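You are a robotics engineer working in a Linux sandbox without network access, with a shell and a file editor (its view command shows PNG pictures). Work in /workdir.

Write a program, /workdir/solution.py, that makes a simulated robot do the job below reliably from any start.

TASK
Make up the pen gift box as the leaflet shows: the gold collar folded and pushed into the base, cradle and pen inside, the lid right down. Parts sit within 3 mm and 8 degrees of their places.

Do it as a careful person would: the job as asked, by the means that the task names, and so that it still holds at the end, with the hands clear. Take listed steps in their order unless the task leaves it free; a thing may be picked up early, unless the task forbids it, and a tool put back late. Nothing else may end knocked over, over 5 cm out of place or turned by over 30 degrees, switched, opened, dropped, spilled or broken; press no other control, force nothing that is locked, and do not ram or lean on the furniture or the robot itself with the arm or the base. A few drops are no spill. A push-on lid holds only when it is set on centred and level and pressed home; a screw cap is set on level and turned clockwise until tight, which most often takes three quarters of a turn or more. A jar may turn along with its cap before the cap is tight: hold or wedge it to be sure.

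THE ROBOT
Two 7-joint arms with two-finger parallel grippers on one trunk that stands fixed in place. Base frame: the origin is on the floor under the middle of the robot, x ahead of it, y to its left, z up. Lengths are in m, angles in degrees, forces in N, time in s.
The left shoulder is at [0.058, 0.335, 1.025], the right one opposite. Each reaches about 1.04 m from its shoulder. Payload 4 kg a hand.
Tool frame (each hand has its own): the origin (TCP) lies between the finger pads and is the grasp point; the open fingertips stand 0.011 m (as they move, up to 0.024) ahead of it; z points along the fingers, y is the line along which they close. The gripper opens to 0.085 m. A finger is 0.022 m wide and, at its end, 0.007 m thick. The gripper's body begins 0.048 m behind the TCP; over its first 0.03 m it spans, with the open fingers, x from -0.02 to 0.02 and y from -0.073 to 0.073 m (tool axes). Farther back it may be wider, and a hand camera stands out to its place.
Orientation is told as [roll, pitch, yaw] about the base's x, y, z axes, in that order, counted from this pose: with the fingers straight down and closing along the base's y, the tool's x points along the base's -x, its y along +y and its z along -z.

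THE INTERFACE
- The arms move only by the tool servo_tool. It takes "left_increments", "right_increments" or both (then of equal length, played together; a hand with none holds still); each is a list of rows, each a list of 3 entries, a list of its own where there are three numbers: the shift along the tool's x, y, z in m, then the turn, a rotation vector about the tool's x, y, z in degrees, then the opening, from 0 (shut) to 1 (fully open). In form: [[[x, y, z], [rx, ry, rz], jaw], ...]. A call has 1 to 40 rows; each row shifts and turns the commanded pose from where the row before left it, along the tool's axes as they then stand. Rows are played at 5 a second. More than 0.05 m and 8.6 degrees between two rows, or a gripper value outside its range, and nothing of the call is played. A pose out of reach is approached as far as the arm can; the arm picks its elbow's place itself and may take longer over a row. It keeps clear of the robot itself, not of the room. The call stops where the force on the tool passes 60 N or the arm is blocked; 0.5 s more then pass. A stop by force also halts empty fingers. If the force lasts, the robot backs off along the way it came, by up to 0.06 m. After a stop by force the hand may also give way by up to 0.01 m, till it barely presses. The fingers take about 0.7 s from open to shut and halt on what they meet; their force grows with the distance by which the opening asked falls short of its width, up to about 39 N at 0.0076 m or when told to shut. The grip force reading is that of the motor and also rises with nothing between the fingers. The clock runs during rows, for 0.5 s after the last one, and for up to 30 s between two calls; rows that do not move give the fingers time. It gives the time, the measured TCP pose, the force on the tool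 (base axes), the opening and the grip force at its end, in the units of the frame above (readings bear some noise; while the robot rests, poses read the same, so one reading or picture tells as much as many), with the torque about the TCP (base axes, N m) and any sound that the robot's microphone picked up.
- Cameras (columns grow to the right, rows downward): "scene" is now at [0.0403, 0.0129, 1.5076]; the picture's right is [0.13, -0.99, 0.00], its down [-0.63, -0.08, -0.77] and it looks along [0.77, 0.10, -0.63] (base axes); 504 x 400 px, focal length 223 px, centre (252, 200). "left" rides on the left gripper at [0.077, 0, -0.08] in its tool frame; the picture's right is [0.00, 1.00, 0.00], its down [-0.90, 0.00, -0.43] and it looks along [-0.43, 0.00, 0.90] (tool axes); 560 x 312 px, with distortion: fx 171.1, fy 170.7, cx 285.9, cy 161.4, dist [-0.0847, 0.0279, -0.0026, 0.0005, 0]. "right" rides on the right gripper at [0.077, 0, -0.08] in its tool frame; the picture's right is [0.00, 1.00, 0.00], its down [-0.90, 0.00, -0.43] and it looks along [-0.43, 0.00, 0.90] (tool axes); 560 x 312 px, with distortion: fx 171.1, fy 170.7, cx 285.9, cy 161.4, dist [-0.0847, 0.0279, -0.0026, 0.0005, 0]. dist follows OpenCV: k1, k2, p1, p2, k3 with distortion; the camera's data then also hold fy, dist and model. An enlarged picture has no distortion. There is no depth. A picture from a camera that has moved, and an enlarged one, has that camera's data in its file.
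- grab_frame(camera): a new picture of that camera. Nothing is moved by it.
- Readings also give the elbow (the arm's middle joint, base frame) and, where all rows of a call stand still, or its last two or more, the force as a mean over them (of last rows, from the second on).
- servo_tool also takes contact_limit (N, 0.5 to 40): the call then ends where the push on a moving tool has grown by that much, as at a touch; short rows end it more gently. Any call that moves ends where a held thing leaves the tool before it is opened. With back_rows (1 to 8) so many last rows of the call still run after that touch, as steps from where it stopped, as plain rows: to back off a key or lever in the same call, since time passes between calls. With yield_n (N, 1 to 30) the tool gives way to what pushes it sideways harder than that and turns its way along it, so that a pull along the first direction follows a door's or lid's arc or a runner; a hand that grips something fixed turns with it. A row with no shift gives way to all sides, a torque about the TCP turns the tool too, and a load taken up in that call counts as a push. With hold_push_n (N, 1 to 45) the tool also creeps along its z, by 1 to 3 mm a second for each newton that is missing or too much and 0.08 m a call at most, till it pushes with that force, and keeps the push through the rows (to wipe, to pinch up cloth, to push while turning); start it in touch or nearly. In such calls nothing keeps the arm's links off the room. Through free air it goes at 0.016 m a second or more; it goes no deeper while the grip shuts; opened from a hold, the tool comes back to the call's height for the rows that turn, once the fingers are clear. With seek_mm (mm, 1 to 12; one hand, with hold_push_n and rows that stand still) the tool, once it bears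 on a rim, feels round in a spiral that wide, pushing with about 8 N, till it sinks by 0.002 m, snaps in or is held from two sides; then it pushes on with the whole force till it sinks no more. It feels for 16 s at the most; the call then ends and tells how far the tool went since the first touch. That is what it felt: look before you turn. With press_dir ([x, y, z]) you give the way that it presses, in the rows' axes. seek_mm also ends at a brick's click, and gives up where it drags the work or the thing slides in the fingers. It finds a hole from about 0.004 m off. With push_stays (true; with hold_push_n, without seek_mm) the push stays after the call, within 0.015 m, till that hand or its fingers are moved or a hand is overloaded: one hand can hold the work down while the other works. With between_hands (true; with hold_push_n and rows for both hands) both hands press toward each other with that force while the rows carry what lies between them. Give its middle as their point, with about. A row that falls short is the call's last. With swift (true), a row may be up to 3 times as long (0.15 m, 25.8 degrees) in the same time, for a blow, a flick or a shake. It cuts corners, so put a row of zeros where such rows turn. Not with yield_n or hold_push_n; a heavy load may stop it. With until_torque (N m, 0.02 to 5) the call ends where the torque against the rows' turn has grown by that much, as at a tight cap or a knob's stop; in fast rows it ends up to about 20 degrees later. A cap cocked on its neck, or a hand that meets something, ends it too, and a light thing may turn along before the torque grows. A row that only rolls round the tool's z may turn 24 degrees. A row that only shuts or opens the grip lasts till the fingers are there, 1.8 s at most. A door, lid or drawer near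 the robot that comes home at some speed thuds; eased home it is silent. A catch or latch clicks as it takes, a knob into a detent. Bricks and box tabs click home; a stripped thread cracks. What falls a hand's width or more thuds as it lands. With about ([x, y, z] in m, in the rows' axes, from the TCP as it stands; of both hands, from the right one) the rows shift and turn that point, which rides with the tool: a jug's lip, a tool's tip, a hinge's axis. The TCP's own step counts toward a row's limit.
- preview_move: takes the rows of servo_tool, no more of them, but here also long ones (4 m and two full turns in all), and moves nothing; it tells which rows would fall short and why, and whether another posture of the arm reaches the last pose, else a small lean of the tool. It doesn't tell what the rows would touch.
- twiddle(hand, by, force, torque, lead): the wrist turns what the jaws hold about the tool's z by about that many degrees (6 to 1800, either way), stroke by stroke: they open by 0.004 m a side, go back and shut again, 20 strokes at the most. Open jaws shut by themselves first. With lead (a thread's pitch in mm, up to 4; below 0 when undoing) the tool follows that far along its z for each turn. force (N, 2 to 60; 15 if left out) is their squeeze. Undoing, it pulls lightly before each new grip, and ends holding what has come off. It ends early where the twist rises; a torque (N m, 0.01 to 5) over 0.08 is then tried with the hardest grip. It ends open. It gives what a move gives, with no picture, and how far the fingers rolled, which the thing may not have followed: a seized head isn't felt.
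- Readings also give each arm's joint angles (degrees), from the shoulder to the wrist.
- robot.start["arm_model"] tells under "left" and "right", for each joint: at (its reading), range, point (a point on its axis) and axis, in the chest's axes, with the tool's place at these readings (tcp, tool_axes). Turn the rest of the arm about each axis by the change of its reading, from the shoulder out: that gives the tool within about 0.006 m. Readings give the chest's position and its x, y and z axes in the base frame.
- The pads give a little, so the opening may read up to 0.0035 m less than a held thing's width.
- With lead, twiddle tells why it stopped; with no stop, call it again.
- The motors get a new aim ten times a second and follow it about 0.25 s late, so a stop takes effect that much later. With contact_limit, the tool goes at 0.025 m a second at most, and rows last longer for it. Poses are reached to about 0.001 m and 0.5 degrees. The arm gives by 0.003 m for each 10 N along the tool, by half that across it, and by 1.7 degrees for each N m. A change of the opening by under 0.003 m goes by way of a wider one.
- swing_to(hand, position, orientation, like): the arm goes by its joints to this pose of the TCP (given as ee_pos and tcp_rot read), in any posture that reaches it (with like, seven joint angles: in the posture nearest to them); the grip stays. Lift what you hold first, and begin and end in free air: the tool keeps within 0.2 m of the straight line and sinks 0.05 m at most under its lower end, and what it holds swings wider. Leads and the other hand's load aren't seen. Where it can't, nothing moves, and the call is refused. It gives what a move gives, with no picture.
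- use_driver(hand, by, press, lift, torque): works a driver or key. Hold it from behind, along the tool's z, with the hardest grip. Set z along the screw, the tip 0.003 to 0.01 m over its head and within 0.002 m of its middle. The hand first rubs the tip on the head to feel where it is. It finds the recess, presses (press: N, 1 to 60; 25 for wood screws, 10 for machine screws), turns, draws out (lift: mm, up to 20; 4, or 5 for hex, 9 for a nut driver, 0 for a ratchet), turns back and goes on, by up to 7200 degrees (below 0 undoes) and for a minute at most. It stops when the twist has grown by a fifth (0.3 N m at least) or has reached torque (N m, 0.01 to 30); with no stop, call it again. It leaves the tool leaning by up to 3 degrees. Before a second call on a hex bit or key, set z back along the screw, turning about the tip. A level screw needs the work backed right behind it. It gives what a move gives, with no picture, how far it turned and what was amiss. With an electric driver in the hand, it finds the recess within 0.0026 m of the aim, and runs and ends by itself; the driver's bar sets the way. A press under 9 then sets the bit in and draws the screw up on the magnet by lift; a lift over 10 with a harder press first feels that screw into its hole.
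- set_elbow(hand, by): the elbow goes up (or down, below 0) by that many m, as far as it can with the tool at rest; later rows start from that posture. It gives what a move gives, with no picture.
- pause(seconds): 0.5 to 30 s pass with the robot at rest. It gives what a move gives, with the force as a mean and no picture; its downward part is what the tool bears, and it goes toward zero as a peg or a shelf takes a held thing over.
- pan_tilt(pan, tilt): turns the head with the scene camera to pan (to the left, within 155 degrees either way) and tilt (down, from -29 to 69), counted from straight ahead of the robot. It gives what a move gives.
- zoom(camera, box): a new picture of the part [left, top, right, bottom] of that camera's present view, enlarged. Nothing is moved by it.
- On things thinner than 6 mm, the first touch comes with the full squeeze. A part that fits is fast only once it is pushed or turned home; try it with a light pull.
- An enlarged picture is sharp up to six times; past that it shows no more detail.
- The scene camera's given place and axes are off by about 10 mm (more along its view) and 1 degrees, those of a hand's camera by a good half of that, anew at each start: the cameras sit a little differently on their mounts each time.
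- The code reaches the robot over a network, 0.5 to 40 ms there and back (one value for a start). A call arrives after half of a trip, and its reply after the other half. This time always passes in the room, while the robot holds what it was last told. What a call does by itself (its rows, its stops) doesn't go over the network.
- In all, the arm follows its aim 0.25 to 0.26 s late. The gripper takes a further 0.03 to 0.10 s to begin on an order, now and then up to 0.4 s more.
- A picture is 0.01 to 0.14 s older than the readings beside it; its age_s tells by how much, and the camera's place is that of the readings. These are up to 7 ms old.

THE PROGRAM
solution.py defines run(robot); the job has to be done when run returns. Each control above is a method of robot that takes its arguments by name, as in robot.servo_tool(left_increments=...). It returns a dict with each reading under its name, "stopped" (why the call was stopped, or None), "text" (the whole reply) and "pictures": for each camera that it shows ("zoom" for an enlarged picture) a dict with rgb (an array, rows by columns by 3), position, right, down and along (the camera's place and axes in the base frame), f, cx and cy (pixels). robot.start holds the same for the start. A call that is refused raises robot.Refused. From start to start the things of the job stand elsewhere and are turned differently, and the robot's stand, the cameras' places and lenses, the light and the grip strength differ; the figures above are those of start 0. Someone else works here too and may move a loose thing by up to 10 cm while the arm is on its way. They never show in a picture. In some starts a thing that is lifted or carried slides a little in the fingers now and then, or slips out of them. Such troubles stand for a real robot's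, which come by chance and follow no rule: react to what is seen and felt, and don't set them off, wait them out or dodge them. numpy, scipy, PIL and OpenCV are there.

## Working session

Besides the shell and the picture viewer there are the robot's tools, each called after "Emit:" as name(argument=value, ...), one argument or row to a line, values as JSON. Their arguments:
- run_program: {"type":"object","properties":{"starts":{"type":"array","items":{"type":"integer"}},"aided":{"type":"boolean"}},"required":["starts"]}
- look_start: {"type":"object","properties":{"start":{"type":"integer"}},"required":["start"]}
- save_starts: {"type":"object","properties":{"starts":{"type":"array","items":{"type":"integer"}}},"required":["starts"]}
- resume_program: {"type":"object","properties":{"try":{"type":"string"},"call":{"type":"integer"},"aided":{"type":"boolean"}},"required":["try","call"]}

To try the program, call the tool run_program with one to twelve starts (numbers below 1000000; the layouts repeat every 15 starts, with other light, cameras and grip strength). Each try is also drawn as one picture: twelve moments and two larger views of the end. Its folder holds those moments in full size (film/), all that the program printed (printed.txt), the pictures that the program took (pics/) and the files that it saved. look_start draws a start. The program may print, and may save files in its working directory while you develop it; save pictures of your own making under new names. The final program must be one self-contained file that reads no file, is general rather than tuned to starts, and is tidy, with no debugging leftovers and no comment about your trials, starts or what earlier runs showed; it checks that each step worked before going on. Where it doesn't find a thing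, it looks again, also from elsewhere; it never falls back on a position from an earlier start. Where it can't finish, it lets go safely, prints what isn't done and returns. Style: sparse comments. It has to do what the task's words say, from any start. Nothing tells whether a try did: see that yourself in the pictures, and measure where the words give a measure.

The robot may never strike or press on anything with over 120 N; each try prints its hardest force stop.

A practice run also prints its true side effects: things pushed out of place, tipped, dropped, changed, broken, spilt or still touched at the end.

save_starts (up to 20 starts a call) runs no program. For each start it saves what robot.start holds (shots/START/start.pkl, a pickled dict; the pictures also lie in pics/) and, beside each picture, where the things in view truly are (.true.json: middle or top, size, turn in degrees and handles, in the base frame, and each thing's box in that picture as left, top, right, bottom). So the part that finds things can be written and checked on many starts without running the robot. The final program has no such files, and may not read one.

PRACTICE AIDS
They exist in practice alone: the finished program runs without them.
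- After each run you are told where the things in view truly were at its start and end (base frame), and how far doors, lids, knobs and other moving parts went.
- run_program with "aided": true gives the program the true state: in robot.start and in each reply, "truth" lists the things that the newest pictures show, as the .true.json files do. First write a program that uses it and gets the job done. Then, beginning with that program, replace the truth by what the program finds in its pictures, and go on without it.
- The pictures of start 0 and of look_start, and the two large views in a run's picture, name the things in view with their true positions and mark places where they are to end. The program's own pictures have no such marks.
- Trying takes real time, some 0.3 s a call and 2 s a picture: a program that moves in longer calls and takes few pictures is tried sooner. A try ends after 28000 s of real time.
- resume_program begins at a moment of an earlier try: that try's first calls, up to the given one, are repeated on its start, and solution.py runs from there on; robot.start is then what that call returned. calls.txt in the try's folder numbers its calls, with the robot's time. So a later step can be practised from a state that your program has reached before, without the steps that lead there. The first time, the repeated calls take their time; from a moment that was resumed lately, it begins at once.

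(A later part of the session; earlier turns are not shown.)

```bash
cd /workdir && ls && python3 dev/lidstat.py 054 | tail -20 && wc -l dev/src/*.py
```

```text
dev
pics
runs
shots
solution.py
start0
tile.py
054_start45 rim 0.6 cr[-0.28  0.31  0.96] lid n10 F5 at z10.1 first [-0.2 -0.1 10.3] yaw -0.1 T[0. 4.] end 0.2
054_start54 rim 0.5 cr[-0.06 -0.41  0.78] MOVED-pen lid n9 F5 at z10.2 first [-0.6  1.1 10.2] yaw 0.1 T[ -6. -11.] end 0.3
054_start55 slide-base SETBACK rim 0.6 cr[ 0.58 -0.02  0.31] lid n10 F5 at z9.7 first [0.4 0.4 9.8] yaw -0.1 T[-4.  8.] end 0.5
054_start56 rim 0.4 cr[-0.52  0.    1.15] lid n12 F6 at z10.1 first [ 0.7 -0.4 10.5] yaw -0.1 T[-16.  11.] end -0.5
054_start57 slide-base rim 0.5 cr[-0.89 -0.85  0.82] MOVED-pen lid n9 F5 at z10.6 first [ 0.3 -0.1 11.1] yaw -0.2 T[-14.  16.] end -0.0
054_start58 MOVED-base MOVED-base rim 1.4 cr[ 0.95 -0.12 -0.17] lid n10 F6 at z10.0 first [ 0.3  0.1 10.2] yaw 0.1 T[23. 30.] end 0.4
054_start59 rim 1.1 cr[0.03 0.23 0.86] lid n11 F4 at z10.0 first [-0.  -0.3 10.4] yaw 0.0 T[-20.  20.] end -0.8
054_start60 slide-collar SETBACK rim 0.4 slide-cradle cr[ 0.54 -0.79  1.64] lid n10 F6 at z9.7 first [-0.2 -0.2 10.2] yaw -0.2 T[27.  5.] end 0.3
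054_start61 rim 1.0 cr[ 0.79 -0.2   0.92] MOVED-lid lid n9 F4 at z10.5 first [ 0.   0.  10.5] yaw 0.1 T[10. 15.] end -0.4
054_start62 rim 0.5 cr[0.79 0.04 0.6 ] lid n10 F2 at z10.2 first [ 0.1 -0.1 10.2] yaw -0.1 T[24. 12.] end -0.9
054_start63 rim 0.4 cr[-0.01 -0.7   0.86] lid n8 F5 at z10.1 first [ 0.4  0.2 10.1] yaw -0.2 T[ 9. 21.] end -0.3
054_start64 MOVED-cradle MOVED-cradle rim 0.6 cr[ 0.52 -0.19  0.44] lid n9 F5 at z10.3 first [ 0.4  0.8 10.8] yaw 0.0 T[-4. 27.] end 0.4
   69 dev/src/10_geom.py
  241 dev/src/20_arm.py
  190 dev/src/30_shapes.py
  256 dev/src/40_vision.py
  412 dev/src/50_bench.py
  605 dev/src/60_job.py
   79 dev/src/90_debug.py
 1852 total
```

```bash
cd /workdir && cat dev/build.py && cat dev/src/10_geom.py dev/src/20_arm.py
```

```text
import glob, sys, re
final = 'final' in sys.argv
files = sorted(glob.glob('/workdir/dev/src/[1-8]*.py')) + ([] if final else ['/workdir/dev/src/90_debug.py'])
s = ''.join(open(f).read() for f in files)
if final: s = ''.join(l for l in s.splitlines(True) if '#DBG' not in l)
for extra in sys.argv[1:]:
    if extra.endswith('.py'): s += '\n' + open(extra).read()
open('/workdir/solution.py', 'w').write(s.rstrip('\n') + '\n')
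compile(s, 'solution.py', 'exec'); print(len(s.splitlines()), 'lines')
"""Makes up the pen gift box: collar folded into the base, cradle and pen inside, lid on."""
from collections import namedtuple
from contextlib import suppress
from itertools import product

import cv2
import numpy as np
from scipy.spatial import ConvexHull
from scipy.spatial.transform import Rotation

X, Y, Z = np.eye(3)
OPEN, FINGER = 0.085, 0.022
CAMERA_AT = np.array([0.077, 0.0, -0.08])
CAMERA_AXES = np.array([[0.0, 1.0, 0.0], [-0.902, 0.0, -0.431], [-0.431, 0.0, 0.902]]).T


class Setback(Exception):
    """A step did not work out; the table has to be looked at again."""


def unit(v):
    return np.asarray(v, float) / np.linalg.norm(v)


def cos(degrees):
    return np.cos(np.radians(degrees))


def sin(degrees):
    return np.sin(np.radians(degrees))


def wrap(degrees, period=360):
    return (degrees + period / 2) % period - period / 2


def heading(degrees):
    return np.array([cos(degrees), sin(degrees), 0.0])


def bearing(v):
    return np.degrees(np.arctan2(v[1], v[0]))


def spin(degrees):
    """Rotation matrix of a rotation vector in degrees."""
    return cv2.Rodrigues(np.radians(np.asarray(degrees, float)))[0]


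def turn_of(R):
    return Rotation.from_matrix(R).as_rotvec(degrees=True)


def frame(z, x):
    z = unit(z)
    x = unit(x - z * (z @ x))
    return np.c_[x, np.cross(z, x), z]


def downward(azimuth, tilt=0.0):
    """Tool pointing down, camera toward the azimuth, fingers leaning that way by the tilt."""
    return frame(heading(azimuth) * sin(tilt) - Z * cos(tilt), heading(azimuth))


def fingertip(gap):
    """How far the fingertips stand ahead of the TCP at an opening."""
    return np.interp(gap, [0, 0.02, 0.04, 0.058, 0.072, OPEN], [0.0237, 0.0235, 0.022, 0.0188, 0.015, 0.011])


class Chain:
    """Kinematics of one arm, with the last joint unlimited."""

    def __init__(self, model, chest):
        self.zero = np.radians(model['at'])
        self.low, self.high = np.radians(model['range']).T
        self.low[6], self.high[6] = -np.inf, np.inf
        self.points = np.array(model['point']) + chest
        self.axes = np.array([unit(a) for a in model['axis']])
        self.tcp, self.tool = np.array(model['tcp']) + chest, np.array(model['tool_axes']).T

    def forward(self, q):
        R, t, points, axes = np.eye(3), np.zeros(3), [], []
        turns = Rotation.from_rotvec(self.axes * (q - self.zero)[:, None]).as_matrix()
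        for point, axis, turn in zip(self.points, self.axes, turns):
            points.append(R @ point + t)
            axes.append(R @ axis)
            t, R = t + R @ (point - turn @ point), R @ turn
        return R @ self.tcp + t, R @ self.tool, np.array(points), np.array(axes)

    def inverse(self, p, R, q):
        for _ in range(25):
            at, tool, points, axes = self.forward(q)
            error = np.r_[p - at, 0.3 * np.radians(turn_of(R @ tool.T))]
            if np.linalg.norm(error) < 0.002:
                break
            J = np.r_[np.cross(axes, at - points).T, 0.3 * axes.T]
            for _ in range(2):
                step = J.T @ np.linalg.solve(J @ J.T + 1e-4 * np.eye(6), error)
                J[:, (q + step > self.high) | (q + step < self.low)] = 0
            q = np.clip(q + step * 0.3 / max(0.3, np.abs(step).max()), self.low, self.high)
        return q


class Arm:
    """One arm. p, R and gap are its commanded position, axes and opening; load is what it holds, in the tool frame."""
    WRIST, REACH, FOLDED = 0.3095, 0.722, 0.27

    def __init__(self, rig, name):
        self.rig, self.name = rig, name
        self.side = 1 if name == 'left' else -1
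        self.chain = Chain(rig.now['arm_model'][name], np.array(rig.now['chest position']))
        self.shoulder = self.chain.points[1]
        self.gap, self.load, self.origin = OPEN, None, None
        self.sync()

    def read(self, key):
        return np.array(self.rig.now[f'{self.name}_{key}'], float)

    @property
    def pos(self):
        return self.read('ee_pos')

    @property
    def axes(self):
        return Rotation.from_euler('xyz', self.read('tcp_rot'), degrees=True).as_matrix() @ np.diag([-1.0, 1.0, -1.0])

    @property
    def width(self):
        return float(self.read('width'))

    @property
    def force(self):
        return self.read('ft_force')

    @property
    def carried(self):
        return self.load.carried_by(self.pos, self.axes)

    @property
    def gripping(self):
        return self.width > self.gap + (0.0006 if self.gap == 0 else 0.002)

    @property
    def astray(self):
        return np.linalg.norm(self.pos - self.p) > 0.01 or np.linalg.norm(turn_of(self.axes @ self.R.T)) > 5

    def carry(self, thing):
        self.load = thing.seen_from(self.pos, self.axes)

    def sync(self):
        self.p, self.R = self.pos, self.axes

    def body(self, whole):
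        """Convex parts of the gripper, or of the whole arm, where they now are."""
        p, R = self.pos, self.axes
        parts = [p + points @ R.T for points in gripper_shape(self.width)]
        if whole:
            joints = [self.shoulder, self.read('elbow'), p - self.WRIST * R[:, 2], p - 0.13 * R[:, 2]]
            ball = np.array([0.064 * unit(way) for way in product((-1, 0, 1), repeat=3) if any(way)])
            parts += [np.r_[a + ball, b + ball] for a, b in zip(joints, joints[1:])]
            parts.append(p + block((0.02, 0.105), 0.05, (-0.125, -0.068)) @ R.T)
        return parts

    def spare_reach(self, p, R):
        span = np.linalg.norm(p - self.WRIST * R[:, 2] - self.shoulder)
        return min(self.REACH - span, span - self.FOLDED)

    def within_reach(self, p, R):
        """The position moved level, toward or away from the shoulder, until the arm reaches it."""
        outward = p - self.WRIST * R[:, 2] - self.shoulder
        level = np.hypot(*outward[:2])
        least, most = (np.sqrt(max(span ** 2 - outward[2] ** 2, 0.01)) for span in (self.FOLDED, self.REACH))
        return p + unit(outward * [1, 1, 0]) * (np.clip(level, least, most) - level)

    def rows(self, poses):
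        rows, (p, R) = [], (self.p, self.R)
        for p1, R1, gap in poses:
            rows.append([(R.T @ (p1 - p)).tolist(), turn_of(R.T @ R1).tolist(), float(np.clip(gap / OPEN, 0, 1))])
            p, R = p1, R1
        return rows

    def line(self, p=None, R=None, gap=None, step=0.04, rows=1):
        """Poses along a straight move from the commanded pose."""
        shift = np.zeros(3) if p is None else p - self.p
        turn = np.zeros(3) if R is None else turn_of(R @ self.R.T)
        widen = 0.0 if gap is None else gap - self.gap
        n = int(np.ceil(max(rows, np.linalg.norm(shift) / step - 1e-6, np.linalg.norm(turn) / 8)))
        return [(self.p + shift * t, spin(turn * t) @ self.R, self.gap + widen * t) for t in np.arange(1, n + 1) / n]

    def move(self, p=None, R=None, gap=None, step=0.04, rows=1):
        self.rig.play({self: self.line(p, R, gap, step, rows)})

    def lower(self, p, force, beyond=0.0):
        """Goes down to p and a way beyond, until it pushes with the force; gives how far over p it ends."""
        free, end = self.force[2], p - Z * beyond
        if self.rig.play({self: self.line(end, step=0.003 if force < 5 else 0.002)}, contact_limit=force):
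            while self.p[2] > end[2] + 1e-6 and self.force[2] - free < force:
                self.move(np.r_[p[:2], max(end[2], self.p[2] - 0.002)])
        return self.pos[2] - p[2]

    def ease_down(self, p, R, force):
        """Goes down to p in short steps that make up for the arm's own error, unless that takes the force; gives how far over p it ends."""
        free = self.force[2]
        for _ in range(40):
            error, turn = self.pos - p, turn_of(self.axes @ R.T)
            DBG.say('ease', error * 1e3, turn, self.force, self.read('torque'))  #DBG
            if error[2] < 0.0005 or self.force[2] - free > force:
                break
            self.p = self.p + 0.5 * (self.pos - self.p) * [1, 1, 0]
            self.R = spin(0.5 * turn * (np.abs(turn) > 0.35)) @ self.R
            step = min(error[2], 0.002 if np.hypot(*error[:2]) < 0.001 else 0.0007)
            self.move(np.r_[p[:2], self.p[2] - step], R)
        return error[2]

    def settle(self, tolerance=0.0006, tries=3):
        """Makes up for the arm's own error at the commanded pose."""
        p, R = self.p, self.R
        for _ in range(tries):
            if np.linalg.norm(self.pos - p) < tolerance and np.linalg.norm(turn_of(self.axes @ R.T)) < 0.35:
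                break
            self.sync()
            self.move(p, R, rows=2)

    def sweep(self, p, R):
        """Poses to p, R that turn about the vertical the way round that the wrist allows."""
        x, y, z, w = Rotation.from_matrix(R @ self.R.T).as_quat()
        yaw = wrap(2 * np.degrees(np.arctan2(z, w)))
        lean = turn_of(spin(-yaw * Z) @ R @ self.R.T)

        def pose(t, yaw):
            axes = spin(yaw * t * Z) @ spin(lean * t) @ self.R
            return self.within_reach(self.p + (p - self.p) * t, axes), axes, self.gap

        def wrist_strain(yaw):
            q, worst = np.radians(self.read('joint angles')), 0.0
            for t in np.linspace(0, 1, 3 + int(abs(yaw) / 30))[1:]:
                q = self.chain.inverse(*pose(t, yaw)[:2], q)
                worst = max(worst, abs(np.degrees(q[6])))
            return worst

        if wrist_strain(yaw) > 172:
            yaw = min(yaw, yaw - np.copysign(360, yaw), key=wrist_strain)
        n = int(max(np.linalg.norm(p - self.p) / 0.035, np.hypot(yaw, np.linalg.norm(lean)) / 8)) + 1
        return [pose(t, yaw) for t in np.arange(1, n + 1) / n]

    def travel(self, p, R, gap=None):
        self.gap = self.gap if gap is None else gap
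        poses = self.sweep(p, R)
        self.rig.play({self: poses + poses[-1:]})

    def raise_elbow(self, height):
        if self.read('elbow')[2] < height - 0.02:
            self.rig.call('set_elbow', hand=self.name, by=float(height - self.read('elbow')[2]))

    def unwind(self, posture):
        """Brings the joints back toward a posture that leaves them room, with the tool where it is."""
        if np.abs(self.read('joint angles') - posture).max() > 20:
            with suppress(Setback):
                self.rig.call('swing_to', hand=self.name, position=self.pos.tolist(), orientation=self.read('tcp_rot').tolist(), like=posture)
            self.sync()


class Rig:
    """The robot with its latest readings."""

    def __init__(self, robot):
        self.robot, self.now, self.still = robot, dict(robot.start), True
        self.left, self.right = self.arms = Arm(self, 'left'), Arm(self, 'right')

    def call(self, tool, **arguments):
        try:
            reply = getattr(self.robot, tool)(**arguments)
        except self.robot.Refused as refusal:
            raise Setback(f'{tool} was refused: {refusal}')
        self.now.update(reply)
        self.still = tool in ('pause', 'zoom', 'grab_frame')
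        return reply

    def rest(self):
        if not self.still:
            self.call('pause', seconds=0.5)

    def other(self, arm):
        return self.right if arm is self.left else self.left

    def play(self, ways, **options):
        """Plays equally long lists of poses, one for each arm. True if an asked-for touch ended it."""
        repeats = 0
        while all(ways.values()):
            rows = {f'{arm.name}_increments': arm.rows(way[:40]) for arm, way in ways.items()}
            reply = self.call('servo_tool', **rows, **options)
            for arm, way in ways.items():
                arm.p, arm.R, arm.gap = way[:40][-1]
            why = reply['stopped'] or next((key for key in reply if 'out of reach' in key and any(arm.astray for arm in ways)), None)
            if not why:
                ways = {arm: way[40:] for arm, way in ways.items()}
                continue
            for arm in ways:
                arm.sync()
            if 'as much as was asked' in why:
                return True
            repeats += 1
            if 'left the tool' not in why or any(arm.load for arm in ways) or repeats > 2:
                raise Setback(why)
            arm, way = next(iter(ways.items()))
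            near = int(np.argmin([np.linalg.norm(p - arm.p) + 0.003 * np.linalg.norm(turn_of(R @ arm.R.T)) for p, R, _ in way]))
            ways = {arm: way[near:] for arm, way in ways.items()}
        return False
```

```bash
cd /workdir && cat dev/src/30_shapes.py dev/src/40_vision.py
```

```text
# Shapes are lists of convex parts (colour, corner points): x along the length, z up from the underside.
LENGTH, WIDTH, BASE_HEIGHT, LID_HEIGHT, BOARD = 0.172, 0.058, 0.024, 0.020, 0.0025
CARD, FLAP, HINGE_X, HINGE_Y, BLOCK_HEIGHT = 0.0015, 0.033, 0.0822, 0.0252, 0.012
CRADLE_LENGTH, CRADLE_WIDTH, CRADLE_HEIGHT, RIDGE, RIDGE_HEIGHT = 0.161, 0.047, 0.022, 0.018, 0.019
PEN_LENGTH, PEN_WIDTH = 0.1364, 0.012
FLOOR = 0.003
RIM = FLOOR + CARD / 2 + FLAP
SEATS = {'collar': BASE_HEIGHT, 'cradle': FLOOR + CARD, 'pen': 0.0205, 'lid': BASE_HEIGHT}
FLAP_WAYS = [Y, -Y, X, -X]


def block(x, y, z):
    """Corners of a block; each size is a range, or one length centred on zero."""
    return np.array(list(product(*[s if isinstance(s, tuple) else (-s / 2, s / 2) for s in (x, y, z)])))


def flap_frame(k, bend):
    """Middle of a flap's crease, and its axes: outward over the flap, along the crease, its inner face."""
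    out = FLAP_WAYS[k]
    axes = frame(Z * cos(bend) - out * sin(bend), out * cos(bend) + Z * sin(bend))
    return out * (HINGE_Y if k < 2 else HINGE_X) + Z * CARD / 2, axes


def collar_shape(bends):
    parts = [('card', block(2 * HINGE_X, 2 * HINGE_Y, (0, CARD)))]
    for k, bend in enumerate(bends):
        half, cut = (HINGE_X if k < 2 else HINGE_Y) - 0.0012, 0.003
        corners = [(0, half), (FLAP - cut, half), (FLAP, half - cut)]
        points = np.array([[a, b * s, c * CARD / 2] for a, b in corners for s in (1, -1) for c in (1, -1)])
        crease, axes = flap_frame(k, bend)
        parts.append(('card', crease + points @ axes.T))
    return parts


def base_shape(_):
    parts = [('green', block(LENGTH, WIDTH, (0, BOARD)))]
    for s in (1, -1):
        parts.append(('green', block(LENGTH, (s * (WIDTH / 2 - BOARD), s * WIDTH / 2), (0, BASE_HEIGHT))))
        parts.append(('green', block((s * (LENGTH / 2 - BOARD), s * LENGTH / 2), WIDTH, (0, BASE_HEIGHT))))
    return parts


def box_shape(form):
    """The base with the collar in it; the form holds the four bends and how far the two long walls stand proud."""
    proud = [form[4:].mean(), *form[4:], form[4:].mean(), form[4:].mean()]
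    return base_shape(()) + [(colour, points + Z * (FLOOR + lift)) for (colour, points), lift in zip(collar_shape(form[:4]), proud)]


def closed_shape(form):
    """The box with its lid on; the form holds how far the lid is off its place."""
    return [('lid', block(LENGTH, WIDTH, (0, BASE_HEIGHT))), ('lid', block(LENGTH, WIDTH, (0, LID_HEIGHT)) + Z * BASE_HEIGHT + form)]


def lid_shape(_):
    return [('lid', block(LENGTH, WIDTH, (0, LID_HEIGHT)))]


def cradle_shape(_):
    ends = [('black', block((s * 0.071, s * 0.076), RIDGE, (0, CRADLE_HEIGHT))) for s in (1, -1)]
    return [('black', block(CRADLE_LENGTH, CRADLE_WIDTH, (0, 0.002))), ('black', block(0.152, RIDGE, (0, RIDGE_HEIGHT)))] + ends


def pen_shape(form):
    """The form holds how much thicker the pen looks, which depends on what lies behind it."""
    rings = np.array([(PEN_LENGTH / 2, 0.003), (0.0625, 0.0045), (0.055, 0.0053), (0.04, 0.0058)]) + [0, form[0]]
    return [('pen', np.array([[s * x, r * cos(a), PEN_WIDTH / 2 + r * sin(a)]
                              for x, r in rings for s in (1, -1) for a in range(0, 360, 30)]))]


def rest_shape(_):
    posts = [('wood', block((s * 0.032, s * 0.042), 0.028, (0, 0.01))) for s in (1, -1)]
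    return [('wood', block(0.09, 0.04, (0, 0.004)))] + posts


def support_shape(_):
    return [('wood', block(0.13, 0.04, (0, BLOCK_HEIGHT)))]


def gripper_shape(gap):
    """The gripper in its tool frame, a little oversized."""
    inner, tip = gap / 2 - 0.001, fingertip(gap) + 0.0015
    parts = [block(0.07, 0.09, (-0.085, -0.068)), block(0.04, 0.05, (-0.07, -0.047))]
    for s in (1, -1):
        parts.append(block(0.025, (s * inner, s * (inner + 0.0095)), (tip - 0.042, tip)))
        parts.append(block(0.02, (s * inner, s * (inner + 0.016)), (tip - 0.044, tip - 0.006)))
        parts.append(np.r_[block(0.032, (s * inner, s * (inner + 0.017)), (tip - 0.05, tip - 0.039)),
                           block(0.032, (s * inner, s * (inner + 0.033)), (tip - 0.056, tip - 0.046)),
                           block(0.042, (s * 0.008, s * (0.068 + gap / 12)), (-0.085, -0.075))])
    return parts


def finger_points(gap):
    """Points on the fingers, in the tool frame, that may meet things beside the one they grip."""
    profile = [(0.011, 0, 0), (0.011, 0.007, 0), (0.008, 0.014, 0.006), (0.008, 0.014, 0.022), (0.015, 0.017, 0.041), (0.015, 0.031, 0.048)]
    return np.array([[x * a, s * (gap / 2 + y), fingertip(gap) - back] for x, y, back in profile for a in (-1, 0, 1) for s in (1, -1)])


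# grip: the width between the fingers; low: the fingertips' height over the underside; play: that of the form.
Kind = namedtuple('Kind', 'shape colours length width height grip low form play', defaults=(0, 0, (), ()))
KINDS = {
    'collar': Kind(collar_shape, ['gold'], 0.18, 0.11, CARD, 0.047, 0, [0] * 4, [3] * 4),
    'base': Kind(base_shape, ['green'], LENGTH, WIDTH, BASE_HEIGHT, WIDTH, 0.005),
    'box': Kind(box_shape, ['green', 'gold', 'black', 'red'], LENGTH, WIDTH, RIM, WIDTH, 0.005, [88.3] * 4 + [0] * 2, [0.8] * 4 + [0.0007] * 2),
    'closed': Kind(closed_shape, ['lid', 'gold'], LENGTH, WIDTH, BASE_HEIGHT + LID_HEIGHT, WIDTH, 0.005, [0] * 3, [0.003, 0.002, 0.003]),
    'lid': Kind(lid_shape, ['lid'], LENGTH, WIDTH, LID_HEIGHT, WIDTH, 0.004),
    'cradle': Kind(cradle_shape, ['black'], CRADLE_LENGTH, CRADLE_WIDTH, CRADLE_HEIGHT, RIDGE, 0.008),
    'pen': Kind(pen_shape, ['red'], PEN_LENGTH, PEN_WIDTH, PEN_WIDTH, PEN_WIDTH, -0.0005, [0], [0.0005]),
    'rest': Kind(rest_shape, ['wood'], 0.09, 0.04, 0.008),
    'support': Kind(support_shape, ['wood'], 0.13, 0.04, BLOCK_HEIGHT),
}


class Thing:
    """A kind of thing at a pose. form holds the shape's own figures, such as the collar's bends."""

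    def __init__(self, name, p, R, form=None):
        self.name, self.kind, self.p, self.R = name, KINDS[name], np.array(p, float), R
        self.form = np.array(self.kind.form if form is None else form, float)

    @property
    def yaw(self):
        return bearing(self.R[:, 0])

    @property
    def lean(self):
        return np.degrees(np.arccos(min(self.R[2, 2], 1.0)))

    def at(self, local):
        return self.p + np.asarray(local, float) @ self.R.T

    def parts(self):
        return [(colour, self.at(points)) for colour, points in self.kind.shape(self.form)]

    def points(self):
        return np.vstack([points for _, points in self.parts()])

    def spread(self, share=1.0):
        """Points all over the underside, or over a middle share of its length."""
        width = self.kind.width * (0.6 if self.name == 'collar' and min(self.form[:2]) > 40 else 1)
        return self.at([[x * self.kind.length / 2, y * width / 2, 0] for x in np.linspace(-share, share, 11) for y in (-1, 0, 1)])

    def placed(self, p, R):
        return Thing(self.name, p, R, self.form)

    def nudged(self, by):
        """Shifted and turned along its own axes, and with its form changed by any further figures."""
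        by = np.r_[by, np.zeros(6 + len(self.form))]
        return Thing(self.name, self.at(by[:3]), self.R @ spin(by[3:6]), self.form + by[6:6 + len(self.form)])

    def flap(self, k, bend=None):
        crease, axes = flap_frame(k, self.form[k] if bend is None else bend)
        return self.at(crease), self.R @ axes

    def facing(self, way):
        """The same thing, described with its x axis toward the way."""
        if self.R[:, 0] @ way >= 0:
            return self
        form = self.form.reshape(-1, 2)[:, ::-1].ravel() if self.name in ('collar', 'box') else self.form
        return Thing(self.name, self.p, self.R @ spin(180 * Z), form)

    def seen_from(self, p, R):
        return self.placed(R.T @ (self.p - p), R.T @ self.R)

    def carried_by(self, p, R):
        return self.placed(p + R @ self.p, R @ self.R)

    def squeezed(self, p, R, gap=0.0):
        """The thing in the tool frame once the fingers at p, R have centred it, and squared it as far as their opening shows."""
        load, pads = self.seen_from(p, R), Z * (fingertip(self.kind.grip) - 0.008)
        askew = np.array([1, max(0.0, gap - self.kind.grip) / FINGER, 1])
        axes = frame(load.R[:, 2] * [1, 0, 1], np.clip(load.R[:, 0], -askew, askew))
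        return self.placed(pads - axes @ ((pads - load.p) @ load.R * [1, 0, 1]), axes)

    def hand_for(self, goal):
        """The tool pose that brings this thing, given in the tool frame, to the goal."""
        R = goal.R @ self.R.T
        return goal.p - R @ self.p, R

    def covers(self, point, margin=0.0):
        return all(np.abs((point - self.p) @ self.R)[:2] < np.array([self.kind.length, self.kind.width]) / 2 + margin)

    def clearance(self, points):
        """How far the nearest of the points stays beside or over the thing."""
        local = (points - self.p) @ self.R
        solids = [corners for _, corners in self.kind.shape(self.form)]
        if self.name in ('base', 'box'):
            solids = [np.vstack(solids)]
        return min(np.c_[local - corners.max(0), (corners.min(0) - local)[:, :2]].max(1).min() for corners in solids)


TONES = {'lid': 'green', 'wood': 'card'}
Solid = namedtuple('Solid', 'name tone planes')


def solids(name, parts):
    return [Solid(name, TONES.get(colour, colour), ConvexHull(points).equations) for colour, points in parts]


class Camera:
    """What has been learnt about a camera: the table's colour in it, how it sits off its given place, and the play left in that."""

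    def __init__(self, name):
        self.name, self.white, self.offset = name, None, np.zeros(6)
        self.play = np.repeat([0.012, 1.2] if name == 'scene' else [0.007, 0.8], 3)


class View:
    """An undistorted picture, sorted into the colours of the parts, with the solids known to be about."""

    def __init__(self, camera, picture, about):
        self.camera, self.about = camera, about
        self.origin = np.array(picture['position'], float)
        self.axes = np.array([picture['right'], picture['down'], picture['along']], float).T
        self.f, self.centre = picture['f'], np.array([picture['cx'], picture['cy']]) - 0.5
        self.rgb = np.array(picture['rgb'], np.float32)
        self.size = np.array(self.rgb.shape[1::-1])
        if camera.white is None:
            bright = self.rgb.max(2)
            grey = (self.rgb.min(2) > 0.68 * bright) & (bright > 0.55 * np.percentile(bright, 90))
            camera.white = np.median(self.rgb[grey], 0)
        tone = np.log((cv2.GaussianBlur(self.rgb, (0, 0), 0.7) + 4) / (camera.white + 4))
        rg, gb, level = tone[..., 0] - tone[..., 1], tone[..., 1] - tone[..., 2], np.exp(tone.max(2))

        def over(value, limit, soft=0.08):
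            return np.clip(0.5 + (value - limit) / soft, 0, 1).astype(np.float32)

        self.maps = {
            'gold': over(gb, 0.40) * over(rg, 0.05) * over(-rg, -0.55),
            'card': over(gb, 0.22) * over(rg, 0.04) * over(-rg, -0.55),
            'wood': over(rg, 0.12) * over(-rg, -0.36) * over(gb, 0.15) * over(-gb, -0.42),
            'green': over(-rg, 0.15),
            'black': over(-level, -0.55) * over(rg - gb, 0.04, 0.06) * over(-rg, -0.2),
            'red': over(rg, 0.5),
            'table': over(-np.hypot(rg, gb), -0.1) * over(level, 0.52),
        }
        self.maps['pen'] = np.maximum(self.maps['red'], self.maps['gold'])
        self.maps['lid'] = cv2.morphologyEx(self.maps['green'], cv2.MORPH_CLOSE, np.ones((5, 5)))

    def pose(self, extra=0.0):
        offset = self.camera.offset + extra
        return self.origin + self.axes @ offset[:3], self.axes @ spin(offset[3:])

    def project(self, points, extra=0.0):
        origin, axes = self.pose(extra)
        local = (points - origin) @ axes
        return local[..., :2] / np.maximum(local[..., 2:], 0.01) * self.f + self.centre

    def rays(self, pixels, extra=0.0):
        origin, axes = self.pose(extra)
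        return origin, np.c_[(pixels - self.centre) / self.f, np.ones(len(pixels))] @ axes.T

    def shows(self, pixels, margin=0.0):
        return np.all((pixels >= margin) & (pixels <= self.size - 1 - margin), axis=-1)

    def sample(self, image, pixels):
        return cv2.remap(image, pixels.astype(np.float32), None, cv2.INTER_LINEAR, borderMode=cv2.BORDER_REPLICATE)

    def others(self, name):
        return [solid for solid in self.about if solid.name != name]

    def first_hit(self, among, pixels, extra=0.0):
        """Which of the solids shows at each pixel (-1 for none), and how squarely it is seen there."""
        origin, rays = self.rays(pixels, extra)
        nearest, depth, facing = np.full(len(rays), -1), np.full(len(rays), np.inf), np.ones(len(rays))
        for k, (_, _, planes) in enumerate(among):
            slope, height = rays @ planes[:, :3].T, planes[:, :3] @ origin + planes[:, 3]
            with np.errstate(divide='ignore', invalid='ignore'):
                t = -height / slope
            entries = np.where(slope < 0, t, -np.inf)
            enter, leave = entries.max(1), np.where(slope > 0, t, np.inf).min(1)
            hit = (enter < leave) & (enter > 0) & (enter < depth)
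            nearest[hit], depth[hit], facing[hit] = k, enter[hit], -slope[hit, entries[hit].argmax(1)]
        return nearest, facing

    def hidden(self, pixels):
        """Whether pixels lie outside the picture or on the robot."""
        robot = [solid for solid in self.about if solid.name == 'robot']
        return ~self.shows(pixels) | (self.first_hit(robot, pixels.reshape(-1, 2))[0] >= 0).reshape(pixels.shape[:-1])


def outline(view, name, parts, extra):
    """Points on the visible colour borders: corner indices, share between them, outward normal, part and pixel; and their colours."""
    first, rows = 0, []
    for k, (_, points) in enumerate(parts):
        pixels = np.clip(view.project(points, extra), -3000, 3000)
        a = cv2.convexHull(pixels.astype(np.float32), returnPoints=False).ravel()
        b = np.roll(a, -1)
        edge = pixels[b] - pixels[a]
        length = np.linalg.norm(edge, axis=1) + 1e-9
        along = np.arange(1.0, length.sum(), 3.5)
        i = np.searchsorted(np.cumsum(length), along)
        t = 1 - (np.cumsum(length)[i] - along) / length[i]
        normal = edge[i, ::-1] * [1, -1] / length[i, None]
        rows.append(np.c_[first + a[i], first + b[i], t, normal, np.full(len(i), k), pixels[a[i]] + t[:, None] * edge[i]])
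        first += len(points)
    rows = np.vstack(rows)
    rows = rows[view.shows(rows[:, 6:], 4)]
    normal, part, pixels = rows[:, 3:5], rows[:, 5].astype(int), rows[:, 6:]
    everything = solids(name, parts) + view.others(name)
    tones = np.array([solid.tone for solid in everything] + ['table'])
    probes = np.vstack([pixels + off * normal for off in (-0.3, -2.0, -4.0, -6.5, 0.5, 2.5)])
    hits, facing = (found.reshape(6, -1) for found in view.first_hit(everything, probes, extra))
    own, inside, outside = tones[part], tones[hits[2:4]], tones[hits[4:]]
    broad = (tones[hits[1]] == own) & ((inside == own) | (inside == 'table')).all(0)
    glancing = (own == 'green') & (facing[0] < 0.17)
    visible = (hits[0] == part) & broad & ~glancing & ((outside != own) & (outside != 'robot')).all(0)
    colours = np.where((own == 'pen') & (outside == 'card').any(0), 'red', np.array([colour for colour, _ in parts])[part])
    return rows[visible], colours[visible]


def borders(view, colour, pixels, normal, reach):
    """How far along each normal the colour really ends (nan where it does not)."""
    steps = np.arange(-reach - 4, reach + 4.1, 0.5)
    lines = pixels[:, None] + steps[:, None] * normal[:, None]
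    share = np.cumsum(view.sample(view.maps[colour], lines), 1)
    middle = np.arange(8, len(steps) - 8)
    drop = (share[:, middle - 1] - share[:, middle - 6] - share[:, middle + 5] + share[:, middle]) / 5
    drop[~view.shows(lines[:, middle], 2)] = 0
    best = np.argmax(drop - 0.25 * np.abs(steps[middle]) / reach, 1)
    each = np.arange(len(pixels))
    near = middle[best][:, None] + np.arange(-6, 7)
    rgb = view.sample(view.rgb, lines)[each[:, None], near]
    beyond = rgb[:, -3:].mean(1) + 1
    contrast = rgb[:, :3].mean(1) - beyond
    if colour == 'card':  # its cut edges are lit brightly, so only the hue tells where it ends
        contrast -= beyond * ((contrast * beyond).sum(1) / (beyond * beyond).sum(1))[:, None]
    level = np.einsum('nsc,nc->ns', rgb, contrast)
    fall = np.maximum(level[:, :-2] - level[:, 2:], 0)
    fall = np.maximum(fall - 0.4 * fall.max(1, keepdims=True), 0) + 1e-9
    where = (fall * steps[near][:, 1:-1]).sum(1) / fall.sum(1)
    return np.where((drop[each, best] > 0.55) & (np.linalg.norm(contrast, axis=1) > 12), where, np.nan)


def fit(views, thing, play, reach=0.012, cameras=()):
    """Fits a thing's outline to views, within its play (m, degrees), along with the offsets of some cameras.

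    Views may also give way a little to one another. The result carries match, the share of its outline that was found.
    """
    n = len(play)
    give = [[0.0006 if view.camera.name == 'scene' else 0.0003] * 2 for view in views if len(views) > 1 and not cameras]
    play = np.maximum(np.concatenate([play, *give, *[camera.play for camera in cameras]]), 1e-9)
    theta = np.zeros(len(play))

    def extra(view, theta):
        if give:
            return np.r_[theta[n:].reshape(-1, 2)[views.index(view)], np.zeros(4)]
        return theta[n:].reshape(-1, 6)[cameras.index(view.camera)] if view.camera in cameras else 0.0

    def shape(theta):
        return thing.nudged(theta[:n]).parts()

    def corners(theta):
        points = np.vstack([points for _, points in shape(theta)])
        return [view.project(points, extra(view, theta)) for view in views]

    def across(marks, pixels):
        return np.concatenate([np.einsum('nc,nc->n', uv[m[:, 0].astype(int)] * (1 - m[:, 2:3]) + uv[m[:, 1].astype(int)] * m[:, 2:3], m[:, 3:5])
                               for m, uv in zip(marks, pixels)])

    for share in (1.0, 0.7, 0.4, 0.15, 0.0, 0.0):
        parts, marks, gaps, spans = shape(theta), [], [], []
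        for view in views:
            span = int(np.clip(share * reach * view.f / np.linalg.norm(thing.p - view.origin), 3, 60))
            m, colours = outline(view, thing.name, parts, extra(view, theta))
            gap = np.full(len(m), np.nan)
            for colour in set(colours):
                own = colours == colour
                gap[own] = borders(view, colour, m[own, 6:], m[own, 3:5], span)
            marks.append(m)
            gaps.append(gap)
            spans.append(np.full(len(m), span))
        gap, span = np.concatenate(gaps), np.concatenate(spans)
        seen, counts = np.isfinite(gap), [len(m) for m in marks]
        trust = np.repeat([0.25 if len(views) == 1 or view.camera.name != 'scene' else 0.08 for view in views], counts)
        start = across(marks, corners(theta))
        goal = start + np.nan_to_num(gap)
        J = np.array([(across(marks, corners(theta + 1e-3 * step)) - start) / 1e-3 for step in np.diag(play)]).T
        change = np.zeros(len(play))
        for scale in (0.8, 0.5, 0.3, 0.2, 0.2):
            miss = goal - start - J @ change
            weight = trust * seen / (1 + (miss / (scale * span)) ** 2) ** 2
            H = J.T @ (weight[:, None] * J) + np.eye(len(play))
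            change += np.linalg.solve(H, J.T @ (weight * miss) - theta / play - change)
        theta += change * play
    result = thing.nudged(theta[:n])
    slack = [(0.0014 if view.camera.name == 'scene' else 0.0007) * view.f / np.linalg.norm(thing.p - view.origin) for view in views]
    hits = seen & (np.abs(goal - across(marks, corners(theta))) < np.repeat(np.maximum(slack, 1.3), counts))
    result.matches = [part.sum() / max(len(part), 15) for part in np.split(hits, np.cumsum(counts)[:-1])]
    result.match = hits.sum() / max(len(hits), 30)
    result.offsets = [camera.offset + more for camera, more in zip(cameras, np.split(theta[n:], len(cameras) or 1))]
    result.dbg = (marks, gaps, hits, thing, play[:n], reach)  #DBG
    return result


def best_of(things):
    return max(things, key=lambda thing: thing.match, default=None)


def level_grid(middle, half, cell):
    x, y = (np.arange(-h, h, cell) for h in half)
    return np.stack(np.broadcast_arrays(middle[0] + x[:, None], middle[1] + y, middle[2]), -1)


def sightings(view, colours, length, width, grid, allowed=True, count=3):
    """The places and yaws on a level grid where a rectangle of these colours stands out best."""
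    cell = grid[0, 1, 1] - grid[0, 0, 1]
    image = np.clip(sum(view.maps[colour] for colour in colours), 0, 1)
    pixels = view.project(grid)
    plan = np.where(~view.hidden(pixels) & allowed, view.sample(image, pixels), 0.25).astype(np.float32)
    reach = int((np.hypot(length, width) / 2 + 0.025) / cell)
    offsets = np.moveaxis(np.mgrid[-reach:reach + 1, -reach:reach + 1], 0, -1) * cell
    yaws, scores = np.arange(0, 180, 6), []
    for yaw in yaws:
        beyond = (np.abs(offsets @ spin(yaw * Z)[:2, :2]) - [length / 2, width / 2]).max(-1)
        inside, ring = beyond < 0, (beyond > 0.003) & (beyond < 0.018)
        kernel = inside / inside.sum() - 0.8 * ring / ring.sum()
        scores.append(cv2.filter2D(plan, -1, kernel.astype(np.float32), borderType=cv2.BORDER_REPLICATE))
    scores = np.array(scores)
    best, found = scores.max(0), []
    while len(found) < count and best.max() > 0.3:
        i, j = np.unravel_index(best.argmax(), best.shape)
        yaw = yaws[scores[:, i, j].argmax()]
        found.append((grid[i, j].copy(), yaw))
        best[(np.abs((grid - grid[i, j]) @ spin(yaw * Z))[..., :2] < [length * 0.7, width / 2 + 0.012]).all(-1)] = 0
    return found


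def green_share(view, thing):
    """How much of the thing's visible green faces looks green."""
    corners = view.project(thing.points())
    pixels = np.mgrid[tuple(slice(*ends, 2) for ends in zip(corners.min(0), corners.max(0)))].reshape(2, -1).T
    own = solids(thing.name, thing.parts())
    faces = [k for k, solid in enumerate(own) if solid.tone == 'green']
    seen = view.shows(pixels) & np.isin(view.first_hit(own + view.others(thing.name), pixels)[0], faces)
    return view.sample(view.maps['green'], pixels[None, seen]).mean() if seen.sum() > 50 else 0.0


def top_fits(view, thing):
    """Tells the green things apart by their tops: the base is plain, the lid printed, the box lined with gold."""
    low, high = {'base': (0.8, 1), 'lid': (0.2, 0.8), 'closed': (0.2, 0.8), 'box': (0, 0.15)}.get(thing.name, (0, 1))
    pixels = view.project(thing.at(level_grid([0, 0, thing.kind.height], (0.06, 0.012), 0.002))).reshape(-1, 2)
    own = solids(thing.name, thing.parts())
    seen = view.shows(pixels) & (view.first_hit(own + view.others(thing.name), pixels)[0] < len(own))
    return seen.mean() < 0.5 or low <= view.sample(view.maps['green'], pixels[None, seen]).mean() <= high + 1e-6
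```

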